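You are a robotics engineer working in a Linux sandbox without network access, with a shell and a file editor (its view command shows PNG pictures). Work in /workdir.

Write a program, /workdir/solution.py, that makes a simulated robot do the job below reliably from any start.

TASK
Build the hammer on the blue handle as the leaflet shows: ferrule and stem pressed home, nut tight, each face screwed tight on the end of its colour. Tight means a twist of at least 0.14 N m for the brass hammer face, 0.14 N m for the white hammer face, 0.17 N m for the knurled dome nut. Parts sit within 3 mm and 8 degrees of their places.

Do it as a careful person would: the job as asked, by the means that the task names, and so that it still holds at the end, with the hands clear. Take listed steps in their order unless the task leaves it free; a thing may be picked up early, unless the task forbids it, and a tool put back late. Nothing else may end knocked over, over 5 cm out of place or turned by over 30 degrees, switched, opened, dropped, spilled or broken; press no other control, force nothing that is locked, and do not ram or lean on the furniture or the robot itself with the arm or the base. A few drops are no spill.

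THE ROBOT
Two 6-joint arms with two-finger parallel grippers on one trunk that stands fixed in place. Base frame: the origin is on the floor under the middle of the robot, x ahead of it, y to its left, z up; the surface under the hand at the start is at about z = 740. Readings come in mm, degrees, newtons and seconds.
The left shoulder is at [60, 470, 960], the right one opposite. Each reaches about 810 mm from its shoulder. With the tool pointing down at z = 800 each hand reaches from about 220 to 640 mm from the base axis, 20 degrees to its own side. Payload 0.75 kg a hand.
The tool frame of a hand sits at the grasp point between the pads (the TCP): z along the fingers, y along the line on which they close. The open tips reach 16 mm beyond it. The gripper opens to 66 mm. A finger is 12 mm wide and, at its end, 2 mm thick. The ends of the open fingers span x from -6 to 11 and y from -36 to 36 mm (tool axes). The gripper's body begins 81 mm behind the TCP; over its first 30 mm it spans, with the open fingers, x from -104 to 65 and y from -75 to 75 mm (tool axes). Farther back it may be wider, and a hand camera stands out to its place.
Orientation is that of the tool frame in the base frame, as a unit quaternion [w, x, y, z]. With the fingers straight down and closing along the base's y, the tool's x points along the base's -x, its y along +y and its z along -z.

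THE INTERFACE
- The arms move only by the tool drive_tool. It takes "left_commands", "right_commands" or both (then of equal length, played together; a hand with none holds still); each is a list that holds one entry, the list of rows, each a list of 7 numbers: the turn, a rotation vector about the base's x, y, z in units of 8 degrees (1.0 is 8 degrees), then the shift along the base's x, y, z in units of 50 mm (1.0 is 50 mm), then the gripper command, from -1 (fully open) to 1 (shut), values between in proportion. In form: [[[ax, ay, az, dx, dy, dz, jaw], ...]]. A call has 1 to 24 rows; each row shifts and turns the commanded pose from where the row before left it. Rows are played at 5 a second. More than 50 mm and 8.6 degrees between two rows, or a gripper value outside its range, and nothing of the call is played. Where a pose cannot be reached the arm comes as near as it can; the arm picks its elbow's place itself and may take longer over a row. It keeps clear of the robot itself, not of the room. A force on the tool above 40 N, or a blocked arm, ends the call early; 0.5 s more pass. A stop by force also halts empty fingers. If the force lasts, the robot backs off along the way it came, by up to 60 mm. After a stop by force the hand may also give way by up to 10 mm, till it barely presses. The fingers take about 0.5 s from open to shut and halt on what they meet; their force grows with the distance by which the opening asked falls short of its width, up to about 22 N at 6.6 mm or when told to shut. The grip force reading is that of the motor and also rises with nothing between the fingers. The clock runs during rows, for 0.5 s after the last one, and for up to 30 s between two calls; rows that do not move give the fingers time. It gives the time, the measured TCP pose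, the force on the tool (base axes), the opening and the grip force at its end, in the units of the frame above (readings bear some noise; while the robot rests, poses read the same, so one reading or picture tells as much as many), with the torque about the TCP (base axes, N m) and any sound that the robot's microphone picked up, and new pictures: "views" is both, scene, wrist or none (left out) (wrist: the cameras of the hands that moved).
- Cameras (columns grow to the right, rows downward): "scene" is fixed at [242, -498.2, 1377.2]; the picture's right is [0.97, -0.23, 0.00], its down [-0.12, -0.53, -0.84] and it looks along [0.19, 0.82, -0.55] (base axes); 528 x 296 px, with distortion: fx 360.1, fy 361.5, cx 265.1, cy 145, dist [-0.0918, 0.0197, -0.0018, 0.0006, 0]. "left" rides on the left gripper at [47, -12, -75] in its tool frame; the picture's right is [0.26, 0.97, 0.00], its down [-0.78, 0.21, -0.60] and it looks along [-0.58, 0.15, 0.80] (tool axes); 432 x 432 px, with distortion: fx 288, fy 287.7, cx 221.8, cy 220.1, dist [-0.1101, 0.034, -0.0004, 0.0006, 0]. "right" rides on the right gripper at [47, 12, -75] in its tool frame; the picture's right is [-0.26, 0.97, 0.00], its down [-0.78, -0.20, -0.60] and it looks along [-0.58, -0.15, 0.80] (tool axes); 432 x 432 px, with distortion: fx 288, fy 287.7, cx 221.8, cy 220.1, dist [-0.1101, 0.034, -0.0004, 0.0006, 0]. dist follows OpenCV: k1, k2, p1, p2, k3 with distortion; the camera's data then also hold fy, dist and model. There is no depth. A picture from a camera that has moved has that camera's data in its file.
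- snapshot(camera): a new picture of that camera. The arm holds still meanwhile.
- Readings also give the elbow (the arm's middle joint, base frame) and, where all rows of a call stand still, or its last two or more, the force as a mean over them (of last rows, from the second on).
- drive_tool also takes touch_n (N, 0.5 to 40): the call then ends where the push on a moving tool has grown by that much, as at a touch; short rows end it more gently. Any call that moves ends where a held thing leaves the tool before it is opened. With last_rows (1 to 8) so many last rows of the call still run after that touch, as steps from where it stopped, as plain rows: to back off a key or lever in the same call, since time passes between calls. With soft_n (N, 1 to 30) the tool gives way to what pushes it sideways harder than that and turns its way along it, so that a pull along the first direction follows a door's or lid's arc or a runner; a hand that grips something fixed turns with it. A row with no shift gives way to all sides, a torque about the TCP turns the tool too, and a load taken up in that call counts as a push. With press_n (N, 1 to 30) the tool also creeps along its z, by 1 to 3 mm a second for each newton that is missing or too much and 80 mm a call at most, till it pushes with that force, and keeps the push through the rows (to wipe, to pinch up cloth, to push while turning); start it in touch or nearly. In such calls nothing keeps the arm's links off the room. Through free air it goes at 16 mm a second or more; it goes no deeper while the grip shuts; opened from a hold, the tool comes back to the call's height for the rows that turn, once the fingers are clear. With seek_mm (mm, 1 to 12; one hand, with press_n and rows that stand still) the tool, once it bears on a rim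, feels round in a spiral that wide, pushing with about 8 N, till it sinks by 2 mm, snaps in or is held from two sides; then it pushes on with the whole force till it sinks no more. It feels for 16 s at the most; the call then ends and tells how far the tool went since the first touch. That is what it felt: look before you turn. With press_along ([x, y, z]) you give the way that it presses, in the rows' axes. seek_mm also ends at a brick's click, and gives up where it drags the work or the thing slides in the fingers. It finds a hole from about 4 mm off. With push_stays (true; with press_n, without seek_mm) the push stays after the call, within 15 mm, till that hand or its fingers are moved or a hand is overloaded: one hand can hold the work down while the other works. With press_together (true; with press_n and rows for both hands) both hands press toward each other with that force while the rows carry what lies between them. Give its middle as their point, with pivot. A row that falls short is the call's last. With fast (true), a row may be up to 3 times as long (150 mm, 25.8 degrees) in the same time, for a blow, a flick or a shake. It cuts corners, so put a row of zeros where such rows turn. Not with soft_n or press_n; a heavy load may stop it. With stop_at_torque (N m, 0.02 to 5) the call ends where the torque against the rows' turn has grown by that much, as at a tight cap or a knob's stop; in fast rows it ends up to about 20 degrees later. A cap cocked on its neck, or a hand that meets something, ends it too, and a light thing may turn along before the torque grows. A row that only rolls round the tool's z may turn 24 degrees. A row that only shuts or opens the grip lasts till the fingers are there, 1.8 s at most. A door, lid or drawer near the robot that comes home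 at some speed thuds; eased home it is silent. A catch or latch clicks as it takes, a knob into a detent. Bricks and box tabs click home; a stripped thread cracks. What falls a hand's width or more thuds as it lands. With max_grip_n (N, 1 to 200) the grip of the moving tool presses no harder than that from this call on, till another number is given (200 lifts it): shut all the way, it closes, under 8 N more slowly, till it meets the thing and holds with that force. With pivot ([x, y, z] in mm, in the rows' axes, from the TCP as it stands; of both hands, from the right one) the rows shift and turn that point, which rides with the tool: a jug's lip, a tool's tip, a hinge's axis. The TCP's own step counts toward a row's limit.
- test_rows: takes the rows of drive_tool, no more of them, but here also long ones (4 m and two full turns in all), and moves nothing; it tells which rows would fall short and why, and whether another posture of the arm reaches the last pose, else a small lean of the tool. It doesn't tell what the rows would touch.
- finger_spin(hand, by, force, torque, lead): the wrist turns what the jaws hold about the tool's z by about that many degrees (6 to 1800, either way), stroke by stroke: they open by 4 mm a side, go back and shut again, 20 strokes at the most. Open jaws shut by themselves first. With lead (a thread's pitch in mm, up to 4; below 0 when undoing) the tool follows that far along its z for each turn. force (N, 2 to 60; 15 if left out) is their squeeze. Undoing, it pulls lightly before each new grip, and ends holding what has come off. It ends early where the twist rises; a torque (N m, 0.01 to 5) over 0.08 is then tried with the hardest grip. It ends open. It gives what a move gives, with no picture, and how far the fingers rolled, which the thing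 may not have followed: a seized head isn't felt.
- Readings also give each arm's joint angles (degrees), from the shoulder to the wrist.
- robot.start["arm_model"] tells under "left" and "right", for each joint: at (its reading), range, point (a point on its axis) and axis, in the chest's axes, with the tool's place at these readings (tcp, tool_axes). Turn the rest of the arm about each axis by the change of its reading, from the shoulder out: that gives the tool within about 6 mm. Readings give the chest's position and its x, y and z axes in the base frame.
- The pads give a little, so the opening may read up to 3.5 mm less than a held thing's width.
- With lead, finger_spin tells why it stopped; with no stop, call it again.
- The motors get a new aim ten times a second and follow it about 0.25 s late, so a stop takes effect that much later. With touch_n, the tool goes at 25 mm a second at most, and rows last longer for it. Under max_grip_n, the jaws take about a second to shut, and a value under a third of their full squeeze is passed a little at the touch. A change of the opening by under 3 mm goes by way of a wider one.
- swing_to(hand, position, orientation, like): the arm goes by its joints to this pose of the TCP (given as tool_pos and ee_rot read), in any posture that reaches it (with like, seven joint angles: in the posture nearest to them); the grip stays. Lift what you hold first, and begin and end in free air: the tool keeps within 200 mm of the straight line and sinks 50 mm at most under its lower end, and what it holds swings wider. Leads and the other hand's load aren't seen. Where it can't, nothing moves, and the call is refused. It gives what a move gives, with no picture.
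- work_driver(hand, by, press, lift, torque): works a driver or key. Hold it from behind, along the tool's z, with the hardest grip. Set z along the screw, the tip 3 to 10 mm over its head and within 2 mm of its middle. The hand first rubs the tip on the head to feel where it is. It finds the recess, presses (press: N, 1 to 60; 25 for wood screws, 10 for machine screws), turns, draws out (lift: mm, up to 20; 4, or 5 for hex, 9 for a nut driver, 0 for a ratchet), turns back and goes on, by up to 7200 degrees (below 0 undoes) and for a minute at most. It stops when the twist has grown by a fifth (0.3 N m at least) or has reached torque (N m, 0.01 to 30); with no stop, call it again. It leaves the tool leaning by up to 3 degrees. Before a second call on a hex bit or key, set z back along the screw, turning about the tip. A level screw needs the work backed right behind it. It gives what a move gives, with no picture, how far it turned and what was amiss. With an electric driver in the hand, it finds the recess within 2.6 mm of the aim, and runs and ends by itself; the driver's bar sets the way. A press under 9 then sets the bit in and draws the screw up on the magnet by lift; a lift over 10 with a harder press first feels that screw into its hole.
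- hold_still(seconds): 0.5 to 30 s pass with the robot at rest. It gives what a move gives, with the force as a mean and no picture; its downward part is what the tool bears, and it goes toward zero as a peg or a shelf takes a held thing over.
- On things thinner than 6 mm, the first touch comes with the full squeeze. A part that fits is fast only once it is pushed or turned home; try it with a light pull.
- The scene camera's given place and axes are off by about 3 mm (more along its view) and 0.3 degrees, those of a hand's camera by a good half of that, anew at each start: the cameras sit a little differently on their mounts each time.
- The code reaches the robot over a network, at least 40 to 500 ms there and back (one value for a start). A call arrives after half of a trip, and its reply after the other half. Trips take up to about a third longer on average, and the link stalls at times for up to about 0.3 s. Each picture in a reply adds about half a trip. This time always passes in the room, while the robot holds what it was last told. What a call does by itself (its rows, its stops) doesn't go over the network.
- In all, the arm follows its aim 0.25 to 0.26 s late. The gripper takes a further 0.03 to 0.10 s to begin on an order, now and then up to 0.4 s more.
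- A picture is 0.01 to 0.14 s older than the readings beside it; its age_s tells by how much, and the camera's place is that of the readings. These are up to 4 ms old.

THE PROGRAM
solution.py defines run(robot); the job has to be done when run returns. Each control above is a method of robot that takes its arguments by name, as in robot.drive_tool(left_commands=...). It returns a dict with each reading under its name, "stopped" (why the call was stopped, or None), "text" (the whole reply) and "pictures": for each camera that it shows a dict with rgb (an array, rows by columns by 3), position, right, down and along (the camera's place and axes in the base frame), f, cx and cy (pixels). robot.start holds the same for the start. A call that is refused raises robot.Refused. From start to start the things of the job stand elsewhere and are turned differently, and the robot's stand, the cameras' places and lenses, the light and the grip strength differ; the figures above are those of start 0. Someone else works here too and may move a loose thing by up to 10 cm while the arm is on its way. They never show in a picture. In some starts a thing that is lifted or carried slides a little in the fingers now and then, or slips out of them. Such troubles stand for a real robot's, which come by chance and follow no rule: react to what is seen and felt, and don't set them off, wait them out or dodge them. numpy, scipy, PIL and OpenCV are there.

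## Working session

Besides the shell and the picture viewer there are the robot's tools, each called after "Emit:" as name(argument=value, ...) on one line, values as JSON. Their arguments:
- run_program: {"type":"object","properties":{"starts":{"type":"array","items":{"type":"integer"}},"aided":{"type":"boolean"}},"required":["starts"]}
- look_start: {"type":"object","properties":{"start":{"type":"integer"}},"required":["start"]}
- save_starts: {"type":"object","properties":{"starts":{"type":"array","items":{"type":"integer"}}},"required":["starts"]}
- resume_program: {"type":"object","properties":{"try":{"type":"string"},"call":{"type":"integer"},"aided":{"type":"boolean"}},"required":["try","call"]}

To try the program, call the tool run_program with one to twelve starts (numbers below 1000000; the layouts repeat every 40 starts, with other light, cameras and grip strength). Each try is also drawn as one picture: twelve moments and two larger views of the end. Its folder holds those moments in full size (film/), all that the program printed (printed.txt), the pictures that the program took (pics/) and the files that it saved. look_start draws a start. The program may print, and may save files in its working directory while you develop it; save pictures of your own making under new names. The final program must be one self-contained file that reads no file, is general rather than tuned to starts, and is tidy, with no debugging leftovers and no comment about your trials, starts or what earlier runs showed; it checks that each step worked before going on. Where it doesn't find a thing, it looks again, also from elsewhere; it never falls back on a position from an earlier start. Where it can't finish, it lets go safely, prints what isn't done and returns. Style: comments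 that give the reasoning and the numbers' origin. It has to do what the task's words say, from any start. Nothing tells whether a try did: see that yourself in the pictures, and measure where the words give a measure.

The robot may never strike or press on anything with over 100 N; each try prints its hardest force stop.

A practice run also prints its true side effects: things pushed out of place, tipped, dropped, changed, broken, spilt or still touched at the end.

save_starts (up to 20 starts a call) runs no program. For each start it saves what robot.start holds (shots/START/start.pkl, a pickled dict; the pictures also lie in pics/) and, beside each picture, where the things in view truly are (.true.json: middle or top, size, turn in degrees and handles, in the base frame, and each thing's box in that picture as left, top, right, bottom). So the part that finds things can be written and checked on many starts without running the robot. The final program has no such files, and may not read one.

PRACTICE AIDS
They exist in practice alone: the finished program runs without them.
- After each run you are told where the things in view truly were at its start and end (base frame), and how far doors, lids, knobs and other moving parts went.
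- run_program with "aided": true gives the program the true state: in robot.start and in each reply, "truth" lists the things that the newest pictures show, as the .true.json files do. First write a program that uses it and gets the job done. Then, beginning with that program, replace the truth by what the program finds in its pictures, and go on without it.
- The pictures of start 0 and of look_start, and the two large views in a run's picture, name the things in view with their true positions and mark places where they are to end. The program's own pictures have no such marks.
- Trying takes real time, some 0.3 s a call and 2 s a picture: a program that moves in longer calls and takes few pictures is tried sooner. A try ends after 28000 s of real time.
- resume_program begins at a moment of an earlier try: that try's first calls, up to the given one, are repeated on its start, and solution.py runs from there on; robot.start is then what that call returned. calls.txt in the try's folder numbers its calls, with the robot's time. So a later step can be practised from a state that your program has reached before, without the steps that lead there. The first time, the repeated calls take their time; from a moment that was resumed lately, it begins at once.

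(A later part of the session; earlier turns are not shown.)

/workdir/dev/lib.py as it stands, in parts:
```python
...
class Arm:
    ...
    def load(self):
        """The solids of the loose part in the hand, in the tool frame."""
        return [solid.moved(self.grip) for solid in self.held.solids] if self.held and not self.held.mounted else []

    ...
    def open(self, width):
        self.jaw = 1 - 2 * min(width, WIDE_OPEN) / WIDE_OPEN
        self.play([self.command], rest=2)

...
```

Emit:
run_program(starts=[153329,664457,146375,392802,666441,316792,418983,150261,262476,498348])

```text
start 153329: the program ran to its end; ended at 1429 s after 810 calls; force stops 0; side effects: none; picture: runs/061_start153329/film.png
truly, at the start (base frame, mm): copper neck sleeve middle [479.0, 167.0, 771.0], turned 124.0 degrees; black hammer head middle [477.0, -80.0, 775.0], turned 111.0 degrees; hammer ferrule middle [320.0, 245.0, 760.0], turned -34.0 degrees; steel hammer stem middle [519.0, 76.0, 806.0], turned 83.0 degrees; knurled dome nut middle [341.0, 1.0, 763.0], turned 114.0 degrees; brass hammer face middle [276.0, -218.0, 749.0], turned -132.0 degrees; white hammer face middle [407.0, 142.0, 763.0], turned 141.0 degrees; drilled hammer handle middle [435.0, 55.0, 833.0], turned -90.0 degrees; steel holding block middle [435.0, 55.0, 772.0], turned -90.0 degrees; hammer parts board middle [425.0, 55.0, 761.0], turned -90.0 degrees; orange tin lid middle [350.0, -248.0, 747.0], turned -90.0 degrees; orange tin lid middle [440.0, -248.0, 747.0], turned -90.0 degrees; small wax tin middle [350.0, -335.0, 758.0], turned -90.0 degrees; small wax tin middle [440.0, -335.0, 758.0], turned -90.0 degrees; hammer leaflet middle [687.0, 40.0, 875.0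], turned -95.0 degrees; yellow duster middle [392.0, 487.0, 761.0], its own corners [[438.0, 379.0, 741.0], [432.0, 458.0, 741.0], [341.0, 576.0, 743.0], [391.0, 396.0, 750.0]], 19% lying open
truly, at the end (base frame, mm): copper neck sleeve middle [434.0, 56.0, 928.0], turned -15.0 degrees; black hammer head middle [433.0, 56.0, 958.0], turned 102.0 degrees; hammer ferrule middle [434.0, 55.0, 901.0], turned 114.0 degrees; steel hammer stem middle [434.0, 55.0, 929.0], turned 94.0 degrees; knurled dome nut middle [434.0, 55.0, 980.0], turned 38.0 degrees; brass hammer face middle [433.0, 23.0, 958.0], turned 180.0 degrees; white hammer face middle [434.0, 89.0, 958.0], turned 179.0 degrees; polish bottle middle [440.0, -415.0, 783.0], turned -90.0 degrees; polish bottle middle [350.0, -415.0, 783.0], turned -90.0 degrees; small wax tin middle [440.0, -335.0, 758.0], turned -90.0 degrees; brown polish stand middle [540.0, -356.0, 755.0], turned -90.0 degrees; small wax tin middle [350.0, -335.0, 758.0], turned -90.0 degrees; yellow duster middle [392.0, 487.0, 761.0], its own corners [[438.0, 379.0, 741.0], [432.0, 458.0, 741.0], [341.0, 576.0, 743.0], [391.0, 396.0, 750.0]], 19% lying open; orange tin lid middle [440.0, -248.0, 747.0], turned -90.0 degrees; orange tin lid middle [350.0, -248.0, 747.0], turned -90.0 degrees; pink cloth middle [636.0, 434.0, 764.0], its own corners [[641.0, 541.0, 741.0], [630.0, 448.0, 741.0], [573.0, 396.0, 782.0], [619.0, 501.0, 751.0]], 23% lying open
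The hammer is built.

start 664457: the program ran to its end; ended at 1467 s after 923 calls; force stops 0; side effects: none; picture: runs/061_start664457/film.png
truly, at the start (base frame, mm): copper neck sleeve middle [454.0, 277.0, 771.0], turned 46.0 degrees; black hammer head middle [527.0, -80.0, 775.0], turned 103.0 degrees; hammer ferrule middle [540.0, 173.0, 760.0], turned 36.0 degrees; steel hammer stem middle [352.0, 202.0, 806.0], turned -92.0 degrees; knurled dome nut middle [398.0, 11.0, 763.0], turned 44.0 degrees; brass hammer face middle [430.0, -193.0, 751.0], turned -102.0 degrees; white hammer face middle [418.0, -39.0, 763.0], turned -148.0 degrees; drilled hammer handle middle [485.0, 55.0, 833.0], turned -90.0 degrees; steel holding block middle [485.0, 55.0, 772.0], turned -90.0 degrees; orange tin lid middle [400.0, -248.0, 747.0], turned -90.0 degrees; hammer parts board middle [475.0, 55.0, 761.0], turned -90.0 degrees; orange tin lid middle [490.0, -248.0, 747.0], turned -90.0 degrees; small wax tin middle [400.0, -335.0, 758.0], turned -90.0 degrees; yellow duster middle [443.0, 487.0, 761.0], its own corners [[488.0, 379.0, 741.0], [482.0, 458.0, 741.0], [391.0, 576.0, 743.0], [441.0, 396.0, 750.0]], 19% lying open; small wax tin middle [490.0, -335.0, 758.0], turned -90.0 degrees; polish bottle middle [400.0, -415.0, 783.0], turned -90.0 degrees
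truly, at the end (base frame, mm): copper neck sleeve middle [484.0, 55.0, 928.0], turned -91.0 degrees; black hammer head middle [483.0, 55.0, 958.0], turned 92.0 degrees; hammer ferrule middle [484.0, 55.0, 901.0], turned -45.0 degrees; steel hammer stem middle [484.0, 55.0, 929.0], turned 150.0 degrees; knurled dome nut middle [484.0, 55.0, 980.0], turned -9.0 degrees; brass hammer face middle [483.0, 22.0, 958.0], turned 3.0 degrees; white hammer face middle [483.0, 88.0, 958.0], turned 0.0 degrees; polish bottle middle [490.0, -415.0, 783.0], turned -90.0 degrees; polish bottle middle [400.0, -415.0, 783.0], turned -90.0 degrees; small wax tin middle [490.0, -335.0, 758.0], turned -90.0 degrees; small wax tin middle [400.0, -335.0, 758.0], turned -90.0 degrees; yellow duster middle [443.0, 487.0, 761.0], its own corners [[488.0, 379.0, 741.0], [482.0, 458.0, 741.0], [391.0, 576.0, 743.0], [441.0, 396.0, 750.0]], 19% lying open; orange tin lid middle [490.0, -248.0, 747.0], turned -90.0 degrees; orange tin lid middle [400.0, -248.0, 747.0], turned -90.0 degrees; brown polish stand middle [590.0, -356.0, 755.0], turned -90.0 degrees; pink cloth middle [686.0, 434.0, 764.0], its own corners [[691.0, 541.0, 741.0], [680.0, 447.0, 741.0], [624.0, 396.0, 782.0], [670.0, 500.0, 751.0]], 23% lying open
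The hammer is built.

start 146375: the program ran to its end; ended at 1585 s after 903 calls; force stops 0; side effects: none; picture: runs/061_start146375/film.png
truly, at the start (base frame, mm): copper neck sleeve middle [356.0, -131.0, 771.0], turned -81.0 degrees; black hammer head middle [527.0, -80.0, 775.0], turned 105.0 degrees; hammer ferrule middle [453.0, 249.0, 760.0], turned -77.0 degrees; steel hammer stem middle [488.0, 138.0, 806.0], turned -17.0 degrees; knurled dome nut middle [407.0, 172.0, 763.0], turned -125.0 degrees; brass hammer face middle [505.0, -212.0, 754.0], turned -27.0 degrees; white hammer face middle [512.0, -153.0, 763.0], turned 1.0 degrees; drilled hammer handle middle [485.0, 55.0, 833.0], turned -90.0 degrees; orange tin lid middle [400.0, -248.0, 747.0], turned -90.0 degrees; orange tin lid middle [474.0, -251.0, 747.0], turned -95.0 degrees; steel holding block middle [485.0, 55.0, 772.0], turned -90.0 degrees; small wax tin middle [400.0, -335.0, 758.0], turned -90.0 degrees; hammer parts board middle [475.0, 55.0, 761.0], turned -90.0 degrees; small wax tin middle [490.0, -335.0, 758.0], turned -90.0 degrees; polish bottle middle [400.0, -415.0, 783.0], turned -90.0 degrees; yellow duster middle [443.0, 487.0, 761.0], its own corners [[488.0, 379.0, 741.0], [482.0, 458.0, 741.0], [391.0, 576.0, 743.0], [441.0, 396.0, 750.0]], 19% lying open
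truly, at the end (base frame, mm): copper neck sleeve middle [484.0, 55.0, 928.0], turned -59.0 degrees; black hammer head middle [484.0, 55.0, 958.0], turned 93.0 degrees; hammer ferrule middle [484.0, 55.0, 901.0], turned 39.0 degrees; steel hammer stem middle [484.0, 55.0, 929.0], turned 33.0 degrees; knurled dome nut middle [484.0, 55.0, 980.0], turned -29.0 degrees; brass hammer face middle [484.0, 22.0, 958.0], turned 0.0 degrees; white hammer face middle [484.0, 88.0, 958.0], turned -180.0 degrees; polish bottle middle [490.0, -415.0, 783.0], turned -90.0 degrees; polish bottle middle [400.0, -415.0, 783.0], turned -90.0 degrees; small wax tin middle [490.0, -335.0, 758.0], turned -90.0 degrees; small wax tin middle [400.0, -335.0, 758.0], turned -90.0 degrees; yellow duster middle [443.0, 487.0, 761.0], its own corners [[488.0, 379.0, 741.0], [482.0, 458.0, 741.0], [391.0, 576.0, 743.0], [441.0, 396.0, 750.0]], 19% lying open; orange tin lid middle [474.0, -251.0, 747.0], turned -95.0 degrees; brown polish stand middle [590.0, -356.0, 755.0], turned -90.0 degrees; orange tin lid middle [400.0, -248.0, 747.0], turned -90.0 degrees; drilled hammer handle middle [484.0, 55.0, 833.0], turned -95.0 degrees
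The hammer is built.

start 392802: the program ran to its end; ended at 1200 s after 760 calls; force stops 0; side effects: none; picture: runs/061_start392802/film.png
truly, at the start (base frame, mm): copper neck sleeve middle [466.0, 262.0, 771.0], turned -143.0 degrees; black hammer head middle [427.0, -80.0, 775.0], turned 112.0 degrees; hammer ferrule middle [469.0, 73.0, 760.0], turned -103.0 degrees; steel hammer stem middle [242.0, -19.0, 794.0], turned -98.0 degrees; knurled dome nut middle [464.0, -143.0, 763.0], turned -8.0 degrees; brass hammer face middle [380.0, -103.0, 763.0], turned -15.0 degrees; white hammer face middle [269.0, 95.0, 763.0], turned -51.0 degrees; drilled hammer handle middle [385.0, 55.0, 833.0], turned -90.0 degrees; steel holding block middle [385.0, 55.0, 772.0], turned -90.0 degrees; hammer parts board middle [375.0, 55.0, 761.0], turned -90.0 degrees; orange tin lid middle [390.0, -248.0, 747.0], turned -90.0 degrees; orange tin lid middle [300.0, -248.0, 747.0], turned -90.0 degrees; hammer leaflet middle [656.0, 40.0, 875.0], turned -91.0 degrees; small wax tin middle [390.0, -335.0, 758.0], turned -90.0 degrees; small wax tin middle [300.0, -335.0, 758.0], turned -90.0 degrees; brown polish stand middle [490.0, -356.0, 755.0], turned -90.0 degrees
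truly, at the end (base frame, mm): copper neck sleeve middle [385.0, 56.0, 928.0], turned 168.0 degrees; black hammer head middle [385.0, 55.0, 958.0], turned 96.0 degrees; hammer ferrule middle [385.0, 56.0, 901.0], turned -106.0 degrees; steel hammer stem middle [385.0, 56.0, 929.0], turned -1.0 degrees; knurled dome nut middle [385.0, 56.0, 980.0], turned 36.0 degrees; brass hammer face middle [384.0, 22.0, 958.0], turned -1.0 degrees; white hammer face middle [385.0, 89.0, 958.0], turned 0.0 degrees; brown polish stand middle [490.0, -356.0, 755.0], turned -90.0 degrees; small wax tin middle [390.0, -335.0, 758.0], turned -90.0 degrees; pink cloth middle [586.0, 434.0, 764.0], its own corners [[591.0, 541.0, 741.0], [580.0, 447.0, 741.0], [524.0, 396.0, 782.0], [570.0, 500.0, 751.0]], 23% lying open; yellow duster middle [343.0, 487.0, 761.0], its own corners [[388.0, 379.0, 741.0], [382.0, 458.0, 741.0], [291.0, 576.0, 743.0], [341.0, 396.0, 750.0]], 19% lying open; orange tin lid middle [390.0, -248.0, 747.0], turned -90.0 degrees; small wax tin middle [300.0, -335.0, 758.0], turned -90.0 degrees; orange tin lid middle [300.0, -248.0, 747.0], turned -90.0 degrees; square wooden tray middle [680.0, -355.0, 757.0], turned -90.0 degrees; drilled hammer handle middle [385.0, 56.0, 833.0], turned -78.0 degrees
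Trouble: the brass face is no longer in the right hand
Trouble: the brass face is not seen on the hammer
The hammer is built.

start 666441: the program ran to its end; ended at 1746 s after 524 calls; force stops 0; side effects: hammer neck on the floor; picture: runs/061_start666441/film.png
truly, at the start (base frame, mm): copper neck sleeve middle [433.0, 133.0, 771.0], turned -164.0 degrees; black hammer head middle [527.0, -80.0, 775.0], turned 101.0 degrees; hammer ferrule middle [539.0, 293.0, 755.0], turned 21.0 degrees; steel hammer stem middle [378.0, 33.0, 806.0], turned 134.0 degrees; knurled dome nut middle [480.0, -188.0, 751.0], turned 31.0 degrees; brass hammer face middle [401.0, -143.0, 763.0], turned -129.0 degrees; white hammer face middle [363.0, -29.0, 763.0], turned 24.0 degrees; drilled hammer handle middle [485.0, 55.0, 833.0], turned -90.0 degrees; orange tin lid middle [400.0, -248.0, 747.0], turned -90.0 degrees; steel holding block middle [485.0, 55.0, 772.0], turned -90.0 degrees; hammer parts board middle [475.0, 55.0, 761.0], turned -90.0 degrees; orange tin lid middle [490.0, -248.0, 747.0], turned -90.0 degrees; small wax tin middle [400.0, -335.0, 758.0], turned -90.0 degrees; small wax tin middle [490.0, -335.0, 758.0], turned -90.0 degrees; polish bottle middle [400.0, -415.0, 783.0], turned -90.0 degrees; yellow duster middle [443.0, 487.0, 761.0], its own corners [[488.0, 379.0, 741.0], [482.0, 458.0, 741.0], [391.0, 576.0, 743.0], [441.0, 396.0, 750.0]], 19% lying open
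truly, at the end (base frame, mm): black hammer head middle [527.0, -80.0, 775.0], turned 107.0 degrees; steel hammer stem middle [485.0, 55.0, 929.0], turned 94.0 degrees; knurled dome nut middle [480.0, -188.0, 751.0], turned 31.0 degrees; brass hammer face middle [454.0, -145.0, 763.0], turned -123.0 degrees; white hammer face middle [363.0, -29.0, 763.0], turned 24.0 degrees; polish bottle middle [490.0, -415.0, 783.0], turned -90.0 degrees; polish bottle middle [400.0, -415.0, 783.0], turned -90.0 degrees; small wax tin middle [490.0, -335.0, 758.0], turned -90.0 degrees; small wax tin middle [400.0, -335.0, 758.0], turned -90.0 degrees; yellow duster middle [443.0, 487.0, 761.0], its own corners [[488.0, 379.0, 741.0], [482.0, 458.0, 741.0], [391.0, 576.0, 743.0], [441.0, 396.0, 750.0]], 19% lying open; orange tin lid middle [490.0, -248.0, 747.0], turned -90.0 degrees; brown polish stand middle [590.0, -356.0, 755.0], turned -90.0 degrees; orange tin lid middle [400.0, -248.0, 747.0], turned -90.0 degrees; drilled hammer handle middle [485.0, 55.0, 833.0], turned -88.0 degrees; pink cloth middle [686.0, 434.0, 764.0], its own corners [[691.0, 541.0, 741.0], [680.0, 447.0, 741.0], [624.0, 396.0, 782.0], [670.0, 500.0, 751.0]], 23% lying open
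Trouble: the sleeve is not seen on the hammer
Trouble: the sleeve is nowhere to be seen
Trouble: the sleeve is not seen on the hammer
Trouble: the sleeve is nowhere to be seen
Trouble: the sleeve is not seen on the hammer
Trouble: the sleeve is nowhere to be seen
Trouble: the sleeve is not seen on the hammer
Trouble: the sleeve is nowhere to be seen
Trouble: the sleeve is not seen on the hammer
Trouble: the sleeve is nowhere to be seen
Trouble: the sleeve is not seen on the hammer
Trouble: the sleeve is nowhere to be seen
Not done: sleeve, head, nut, brass face, white face.

start 316792: the program ran to its end; ended at 1228 s after 711 calls; force stops 0; side effects: none; picture: runs/061_start316792/film.png
truly, at the start (base frame, mm): copper neck sleeve middle [301.0, 244.0, 771.0], turned 103.0 degrees; black hammer head middle [477.0, -30.0, 775.0], turned 110.0 degrees; hammer ferrule middle [353.0, 50.0, 760.0], turned 29.0 degrees; steel hammer stem middle [524.0, -44.0, 806.0], turned 25.0 degrees; knurled dome nut middle [527.0, 40.0, 763.0], turned 156.0 degrees; brass hammer face middle [435.0, -167.0, 749.0], turned 12.0 degrees; white hammer face middle [317.0, -27.0, 763.0], turned -24.0 degrees; drilled hammer handle middle [435.0, 105.0, 833.0], turned -90.0 degrees; steel holding block middle [435.0, 105.0, 772.0], turned -90.0 degrees; orange tin lid middle [350.0, -198.0, 747.0], turned -90.0 degrees; hammer parts board middle [425.0, 105.0, 761.0], turned -90.0 degrees; orange tin lid middle [435.0, -208.0, 747.0], turned -88.0 degrees; small wax tin middle [350.0, -285.0, 758.0], turned -90.0 degrees; small wax tin middle [440.0, -285.0, 758.0], turned -90.0 degrees; polish bottle middle [350.0, -365.0, 783.0], turned -90.0 degrees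; hammer leaflet middle [679.0, 98.0, 875.0], turned -90.0 degrees
truly, at the end (base frame, mm): copper neck sleeve middle [434.0, 104.0, 928.0], turned -169.0 degrees; black hammer head middle [434.0, 104.0, 958.0], turned 100.0 degrees; hammer ferrule middle [434.0, 104.0, 901.0], turned 22.0 degrees; steel hammer stem middle [434.0, 104.0, 929.0], turned 6.0 degrees; knurled dome nut middle [434.0, 104.0, 980.0], turned 38.0 degrees; brass hammer face middle [434.0, 71.0, 958.0], turned -1.0 degrees; white hammer face middle [435.0, 137.0, 958.0], turned 179.0 degrees; polish bottle middle [440.0, -365.0, 783.0], turned -90.0 degrees; polish bottle middle [350.0, -365.0, 783.0], turned -90.0 degrees; small wax tin middle [440.0, -285.0, 758.0], turned -90.0 degrees; brown polish stand middle [540.0, -306.0, 755.0], turned -90.0 degrees; small wax tin middle [350.0, -285.0, 758.0], turned -90.0 degrees; drilled hammer handle middle [434.0, 105.0, 833.0], turned -82.0 degrees; orange tin lid middle [435.0, -209.0, 747.0], turned -87.0 degrees; pink cloth middle [636.0, 484.0, 764.0], its own corners [[641.0, 591.0, 741.0], [630.0, 497.0, 741.0], [574.0, 446.0, 782.0], [620.0, 550.0, 751.0]], 23% lying open; orange tin lid middle [350.0, -198.0, 747.0], turned -90.0 degrees
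The hammer is built.

start 418983: the program ran to its end; ended at 2050 s after 1303 calls; force stops 0; side effects: none; picture: runs/061_start418983/film.png
truly, at the start (base frame, mm): copper neck sleeve middle [357.0, 197.0, 771.0], turned 178.0 degrees; black hammer head middle [527.0, -80.0, 775.0], turned 110.0 degrees; hammer ferrule middle [479.0, 139.0, 760.0], turned 161.0 degrees; steel hammer stem middle [577.0, 152.0, 806.0], turned -47.0 degrees; knurled dome nut middle [559.0, -141.0, 763.0], turned 115.0 degrees; brass hammer face middle [453.0, -87.0, 763.0], turned 100.0 degrees; white hammer face middle [370.0, 92.0, 763.0], turned 65.0 degrees; drilled hammer handle middle [485.0, 55.0, 833.0], turned -90.0 degrees; steel holding block middle [485.0, 55.0, 772.0], turned -90.0 degrees; orange tin lid middle [400.0, -248.0, 747.0], turned -90.0 degrees; hammer parts board middle [475.0, 55.0, 761.0], turned -90.0 degrees; orange tin lid middle [490.0, -248.0, 747.0], turned -90.0 degrees; small wax tin middle [400.0, -335.0, 758.0], turned -90.0 degrees
truly, at the end (base frame, mm): copper neck sleeve middle [483.0, 56.0, 928.0], turned 9.0 degrees; black hammer head middle [484.0, 56.0, 958.0], turned 64.0 degrees; hammer ferrule middle [484.0, 56.0, 901.0], turned 92.0 degrees; steel hammer stem middle [484.0, 56.0, 929.0], turned -171.0 degrees; knurled dome nut middle [484.0, 56.0, 980.0], turned 9.0 degrees; brass hammer face middle [484.0, 23.0, 958.0], turned -179.0 degrees; white hammer face middle [483.0, 90.0, 958.0], turned 0.0 degrees; polish bottle middle [490.0, -415.0, 783.0], turned -90.0 degrees; polish bottle middle [400.0, -415.0, 783.0], turned -90.0 degrees; small wax tin middle [490.0, -335.0, 758.0],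 turned -90.0 degrees; small wax tin middle [400.0, -335.0, 758.0], turned -90.0 degrees; yellow duster middle [442.0, 487.0, 761.0], its own corners [[488.0, 379.0, 741.0], [482.0, 458.0, 741.0], [391.0, 576.0, 743.0], [441.0, 396.0, 750.0]], 19% lying open; orange tin lid middle [490.0, -248.0, 747.0], turned -90.0 degrees; orange tin lid middle [400.0, -248.0, 747.0], turned -90.0 degrees; brown polish stand middle [590.0, -356.0, 755.0], turned -90.0 degrees; drilled hammer handle middle [484.0, 56.0, 833.0], turned -175.0 degrees
Trouble: the nut is 0.8 mm from its seat and does not feel tight
The hammer is built.

start 150261: the program ran to its end; ended at 1447 s after 788 calls; force stops 0; side effects: none; picture: runs/061_start150261/film.png
truly, at the start (base frame, mm): copper neck sleeve middle [299.0, 323.0, 771.0], turned 120.0 degrees; black hammer head middle [427.0, -30.0, 775.0], turned 107.0 degrees; hammer ferrule middle [363.0, 14.0, 760.0], turned 17.0 degrees; steel hammer stem middle [379.0, 248.0, 806.0], turned -43.0 degrees; knurled dome nut middle [469.0, 90.0, 763.0], turned -26.0 degrees; brass hammer face middle [289.0, 122.0, 763.0], turned -101.0 degrees; white hammer face middle [396.0, 196.0, 763.0], turned 157.0 degrees; drilled hammer handle middle [385.0, 105.0, 833.0], turned -90.0 degrees; steel holding block middle [385.0, 105.0, 772.0], turned -90.0 degrees; hammer parts board middle [375.0, 105.0, 761.0], turned -90.0 degrees; orange tin lid middle [300.0, -198.0, 747.0], turned -90.0 degrees; orange tin lid middle [390.0, -198.0, 747.0], turned -90.0 degrees; small wax tin middle [300.0, -285.0, 758.0], turned -90.0 degrees; hammer leaflet middle [636.0, 88.0, 875.0], turned -93.0 degrees; small wax tin middle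 [390.0, -285.0, 758.0], turned -90.0 degrees; yellow duster middle [343.0, 537.0, 761.0], its own corners [[388.0, 429.0, 741.0], [382.0, 508.0, 741.0], [291.0, 626.0, 743.0], [341.0, 446.0, 750.0]], 19% lying open
truly, at the end (base frame, mm): copper neck sleeve middle [384.0, 105.0, 928.0], turned 62.0 degrees; black hammer head middle [384.0, 106.0, 958.0], turned 96.0 degrees; hammer ferrule middle [385.0, 105.0, 901.0], turned 27.0 degrees; steel hammer stem middle [385.0, 105.0, 929.0], turned -61.0 degrees; knurled dome nut middle [385.0, 105.0, 980.0], turned 51.0 degrees; brass hammer face middle [384.0, 72.0, 958.0], turned 180.0 degrees; white hammer face middle [384.0, 139.0, 958.0], turned -1.0 degrees; polish bottle middle [390.0, -365.0, 783.0], turned -90.0 degrees; brown polish stand middle [490.0, -306.0, 755.0], turned -90.0 degrees; small wax tin middle [390.0, -285.0, 758.0], turned -90.0 degrees; polish bottle middle [300.0, -365.0, 783.0], turned -90.0 degrees; pink cloth middle [586.0, 484.0, 764.0], its own corners [[591.0, 591.0, 741.0], [580.0, 497.0, 741.0], [524.0, 446.0, 782.0], [570.0, 550.0, 751.0]], 23% lying open; drilled hammer handle middle [385.0, 105.0, 833.0], turned -91.0 degrees; small wax tin middle [300.0, -285.0, 758.0], turned -90.0 degrees; yellow duster middle [343.0, 537.0, 761.0], its own corners [[388.0, 429.0, 741.0], [382.0, 508.0, 741.0], [291.0, 626.0, 743.0], [341.0, 446.0, 750.0]], 19% lying open; orange tin lid middle [390.0, -198.0, 747.0], turned -90.0 degrees
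Trouble: stopped in row 8 (right hand): the held thing left the tool; the commanded pose is now the measured one
Trouble: stopped in row 8 (right hand): the held thing left the tool; the commanded pose is now the measured one
The hammer is built.

start 262476: the program ran to its end; ended at 3056 s after 1198 calls; force stops 0; side effects: hammer nut on the floor; picture: runs/061_start262476/film.png
truly, at the start (base frame, mm): copper neck sleeve middle [344.0, -41.0, 771.0], turned -52.0 degrees; black hammer head middle [477.0, -30.0, 775.0], turned 108.0 degrees; hammer ferrule middle [432.0, 232.0, 760.0], turned 96.0 degrees; steel hammer stem middle [445.0, 329.0, 806.0], turned 164.0 degrees; knurled dome nut middle [287.0, 46.0, 756.0], turned 162.0 degrees; brass hammer face middle [513.0, -157.0, 750.0], turned -98.0 degrees; white hammer face middle [431.0, -189.0, 763.0], turned 113.0 degrees; drilled hammer handle middle [435.0, 105.0, 833.0], turned -90.0 degrees; steel holding block middle [435.0, 105.0, 772.0], turned -90.0 degrees; orange tin lid middle [350.0, -198.0, 747.0], turned -90.0 degrees; hammer parts board middle [425.0, 105.0, 761.0], turned -90.0 degrees; orange tin lid middle [428.0, -206.0, 747.0], turned -92.0 degrees; small wax tin middle [350.0, -285.0, 758.0], turned -90.0 degrees; small wax tin middle [440.0, -285.0, 758.0], turned -90.0 degrees; polish bottle middle [350.0, -365.0, 783.0], turned -90.0 degrees; polish bottle middle [440.0, -365.0, 783.0], turned -90.0 degrees
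truly, at the end (base frame, mm): copper neck sleeve middle [434.0, 105.0, 928.0], turned -37.0 degrees; black hammer head middle [434.0, 105.0, 958.0], turned 89.0 degrees; hammer ferrule middle [434.0, 105.0, 901.0], turned 97.0 degrees; steel hammer stem middle [434.0, 105.0, 929.0], turned 105.0 degrees; brass hammer face middle [434.0, 72.0, 958.0], turned -2.0 degrees; white hammer face middle [434.0, 138.0, 958.0], turned 0.0 degrees; polish bottle middle [440.0, -365.0, 783.0], turned -90.0 degrees; small wax tin middle [440.0, -285.0, 758.0], turned -90.0 degrees; brown polish stand middle [540.0, -306.0, 755.0], turned -90.0 degrees; small wax tin middle [350.0, -285.0, 758.0], turned -90.0 degrees; drilled hammer handle middle [434.0, 105.0, 833.0], turned -89.0 degrees; yellow duster middle [393.0, 537.0, 761.0], its own corners [[438.0, 429.0, 741.0], [432.0, 508.0, 741.0], [341.0, 626.0, 743.0], [391.0, 446.0, 750.0]], 19% lying open; orange tin lid middle [428.0, -207.0, 747.0], turned -91.0 degrees; pink cloth middle [636.0, 484.0, 764.0], its own corners [[641.0, 591.0, 741.0], [630.0, 497.0, 741.0], [574.0, 446.0, 782.0], [620.0, 550.0, 751.0]], 23% lying open; orange tin lid middle [350.0, -198.0, 747.0], turned -90.0 degrees; steel holding block middle [435.0, 105.0, 772.0], turned -90.0 degrees
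Trouble: stopped in row 8 (right hand): the held thing left the tool; the commanded pose is now the measured one
Trouble: stopped in row 8 (left hand): the held thing left the tool; the commanded pose is now the measured one
Trouble: the nut is nowhere to be seen
Trouble: the nut is not seen on the hammer
Trouble: the nut is nowhere to be seen
Trouble: the nut is not seen on the hammer
Trouble: the nut is nowhere to be seen
Trouble: the nut is no longer in the left hand
Trouble: the nut is no longer in the left hand
Trouble: the nut is not seen on the hammer
Trouble: the nut is nowhere to be seen
Trouble: the nut is not seen on the hammer
Trouble: the nut is nowhere to be seen
Not done: nut.

start 498348: the program ran to its end; ended at 1319 s after 807 calls; force stops 0; side effects: none; picture: runs/061_start498348/film.png
truly, at the start (base frame, mm): copper neck sleeve middle [472.0, 228.0, 771.0], turned -105.0 degrees; black hammer head middle [527.0, -30.0, 775.0], turned 109.0 degrees; hammer ferrule middle [315.0, 154.0, 746.0], turned 44.0 degrees; steel hammer stem middle [451.0, 383.0, 792.0], turned 94.0 degrees; knurled dome nut middle [337.0, -92.0, 756.0], turned 74.0 degrees; brass hammer face middle [507.0, -93.0, 763.0], turned 113.0 degrees; white hammer face middle [409.0, -174.0, 749.0], turned 33.0 degrees; drilled hammer handle middle [485.0, 105.0, 833.0], turned -90.0 degrees; steel holding block middle [485.0, 105.0, 772.0], turned -90.0 degrees; orange tin lid middle [387.0, -208.0, 747.0], turned -87.0 degrees; hammer parts board middle [475.0, 105.0, 761.0], turned -90.0 degrees; small wax tin middle [400.0, -285.0, 758.0], turned -90.0 degrees; orange tin lid middle [490.0, -198.0, 747.0], turned -90.0 degrees; small wax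 tin middle [490.0, -285.0, 758.0], turned -90.0 degrees; polish bottle middle [400.0, -365.0, 783.0], turned -90.0 degrees
truly, at the end (base frame, mm): copper neck sleeve middle [483.0, 105.0, 928.0], turned -165.0 degrees; black hammer head middle [483.0, 105.0, 958.0], turned 96.0 degrees; hammer ferrule middle [483.0, 105.0, 901.0], turned -12.0 degrees; steel hammer stem middle [483.0, 105.0, 929.0], turned -59.0 degrees; knurled dome nut middle [483.0, 104.0, 980.0], turned 106.0 degrees; brass hammer face middle [483.0, 71.0, 958.0], turned 179.0 degrees; white hammer face middle [483.0, 138.0, 958.0], turned 0.0 degrees; polish bottle middle [490.0, -365.0, 783.0], turned -90.0 degrees; polish bottle middle [400.0, -365.0, 783.0], turned -90.0 degrees; small wax tin middle [490.0, -285.0, 758.0], turned -90.0 degrees; small wax tin middle [400.0, -285.0, 758.0], turned -90.0 degrees; brown polish stand middle [590.0, -306.0, 755.0], turned -90.0 degrees; drilled hammer handle middle [483.0, 105.0, 833.0], turned -86.0 degrees; yellow duster middle [442.0, 537.0, 761.0], its own corners [[488.0, 429.0, 741.0], [482.0, 508.0, 741.0], [391.0, 626.0, 743.0], [441.0, 446.0, 750.0]], 19% lying open; orange tin lid middle [386.0, -209.0, 747.0], turned -87.0 degrees; orange tin lid middle [490.0, -198.0, 747.0], turned -90.0 degrees
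Trouble: the ferrule does not snap, so it is turned over
The hammer is built.
```

```bash
cd /workdir; cat > dev/t22.py <<'E'
import sys,glob,json,cv2,numpy as np
d='runs/'+sys.argv[1];H=np.array(eval(sys.argv[2]));F=sorted(glob.glob(d+'/pics/*.png'),key=lambda s:int(s.split('/')[-1].split('_')[0]))
if len(sys.argv)==4:
    a,b=eval(sys.argv[3])
    for k,f in list(enumerate(F))[a:b]:
        j=json.load(open(f[:-4]+'.json'));print(f"{k}:{f.split('/')[-1][:5]}{(np.array(j['position'])-H).round().astype(int).tolist()}".replace(' ',''),end=' ')
else:
    ims=[]
    for k in map(int,sys.argv[3:]):
        o=cv2.imread(F[k]);cv2.putText(o,f"{k} {F[k].split('/')[-1]}",(2,14),0,.5,(0,255,255),1);ims.append(o)
    ims+=[ims[0]*0]*(-len(ims)%4);cv2.imwrite('v/a.png',np.vstack([np.hstack(ims[i:i+4]) for i in range(0,len(ims),4)]))
E
python3 dev/t22.py 061_start666441 "(485,55,754)" "(17,45)"; echo; sed -n 110,175p runs/061_start666441/calls.txt | awk '{printf "%s:%s%s ", $1,$2,substr($4,1,1)}'
```

```text
17:057_l[48,345,85] 18:064_l[45,324,99] 19:068_l[20,-19,275] 20:069_l[20,-19,275] 21:082_l[-149,-42,171] 22:085_l[-199,-55,200] 23:094_l[-170,-43,150] 24:096_l[-64,32,286] 25:097_l[-64,32,286] 26:111_l[-150,-47,187] 27:115_l[-33,86,162] 28:123_l[-40,70,160] 29:126_l[19,-4,360] 30:127_l[19,-4,360] 31:151_l[139,106,200] 32:153_l[63,181,211] 33:157_l[-30,166,187] 34:161_l[-49,107,260] 35:164_l[-36,243,269] 36:166_l[-190,-127,255] 37:169_r[2,-270,268] 38:172_r[-26,-244,290] 39:174_r[-31,-329,266] 40:178_l[-66,279,161] 41:180_l[-23,410,176] 42:182_l[-171,394,148] 43:186_l[134,147,233] 44:188_l[-122,-162,284] 
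110:242.8d 111:243.8d 112:244.8d 113:245.7d 114:248.3d 115:249.8d 116:251.4d 117:253.0d 118:256.5d 119:258.1d 120:259.9d 121:261.3d 122:263.4d 123:267.8d 124:269.2d 125:269.2s 126:272.2d 127:272.3s 128:277.6d 129:282.1d 130:282.2s 131:283.4s 132:284.2s 133:289.1d 134:289.1s 135:293.4d 136:293.5s 137:298.6d 138:298.9s 139:302.9d 140:308.5d 141:308.6s 142:311.4d 143:311.5s 144:316.9d 145:317.0s 146:350.4d 147:353.6d 148:353.7s 149:357.4d 150:357.5s 151:361.3d 152:361.3s 153:366.9d 154:370.7d 155:370.7s 156:375.9d 157:376.0s 158:381.0d 159:381.1s 160:385.9d 161:390.2d 162:393.9d 163:394.0s 164:397.4d 165:397.4s 166:399.9d 167:399.9s 168:434.5d 169:438.5d 170:441.9d 171:441.9s 172:445.5d 173:445.5s 174:448.2d 175:448.2s 
```

```bash
cd /workdir && rm -f v/*; python3 dev/t22.py 061_start666441 "(485,55,754)" 27 28 29 31; sed -n 92,126p runs/061_start666441/calls.txt | awk '{printf "%s:%s%s ", $1,$2,substr($4,1,1)}'
```

```text
92:218.7s 93:220.7d 94:222.9d 95:223.8d 96:224.8d 97:225.8d 98:227.1d 99:229.4d 100:229.5s 101:233.3d 102:233.3s 103:233.6s 104:236.7d 105:237.7d 106:238.8d 107:239.7d 108:240.7d 109:241.6d 110:242.8d 111:243.8d 112:244.8d 113:245.7d 114:248.3d 115:249.8d 116:251.4d 117:253.0d 118:256.5d 119:258.1d 120:259.9d 121:261.3d 122:263.4d 123:267.8d 124:269.2d 125:269.2s 126:272.2d 
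```

View /workdir/v/a.png

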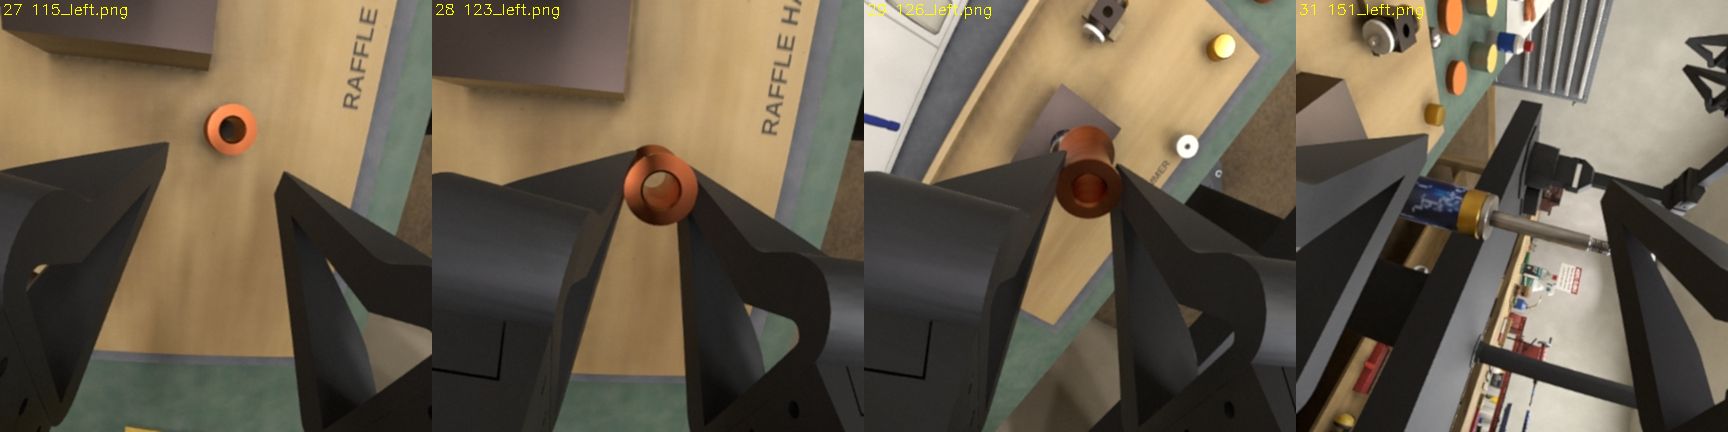

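```bash
cd /workdir; cmp solution.py dev/final_v2.py && echo same; wc -l src/*.py
```

```text
same
   153 src/a_geometry.py
   254 src/b_shapes.py
   228 src/c_vision.py
    84 src/d_linkage.py
   367 src/e_arm.py
   104 src/f_parts.py
    83 src/g_cell.py
   319 src/h_finding.py
   233 src/i_handling.py
   170 src/j_mounting.py
   222 src/k_screwing.py
    57 src/l_job.py
  2274 total
[[696390, 383091, 525833, 393111, 589237, 23179, 410040, 661638, 474648, 712646], [619163, 81687, 21987, 376309, 336650, 745555, 387780, 189106, 479612, 330013], [153329, 664457, 146375, 392802, 666441, 316792, 418983, 150261, 262476, 498348], [389704, 677565, 280714, 568858, 299054, 587199, 594856, 546244, 118465, 393462]]
[[30 11 33 31 37 19  0 38  8  6]
 [ 3  7 27 29 10 35 20 26 12 13]
 [ 9 17 15  2  1 32 23 21 36 28]
 [24  5 34 18 14 39 16  4 25 22]]
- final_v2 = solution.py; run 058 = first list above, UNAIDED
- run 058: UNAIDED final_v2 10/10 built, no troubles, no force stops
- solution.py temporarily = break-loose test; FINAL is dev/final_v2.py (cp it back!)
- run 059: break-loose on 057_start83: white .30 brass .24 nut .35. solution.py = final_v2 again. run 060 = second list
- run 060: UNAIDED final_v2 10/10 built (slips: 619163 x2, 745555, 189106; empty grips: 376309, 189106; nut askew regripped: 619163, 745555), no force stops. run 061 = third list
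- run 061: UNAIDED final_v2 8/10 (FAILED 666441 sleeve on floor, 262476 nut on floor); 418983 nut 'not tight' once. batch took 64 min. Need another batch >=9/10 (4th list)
```

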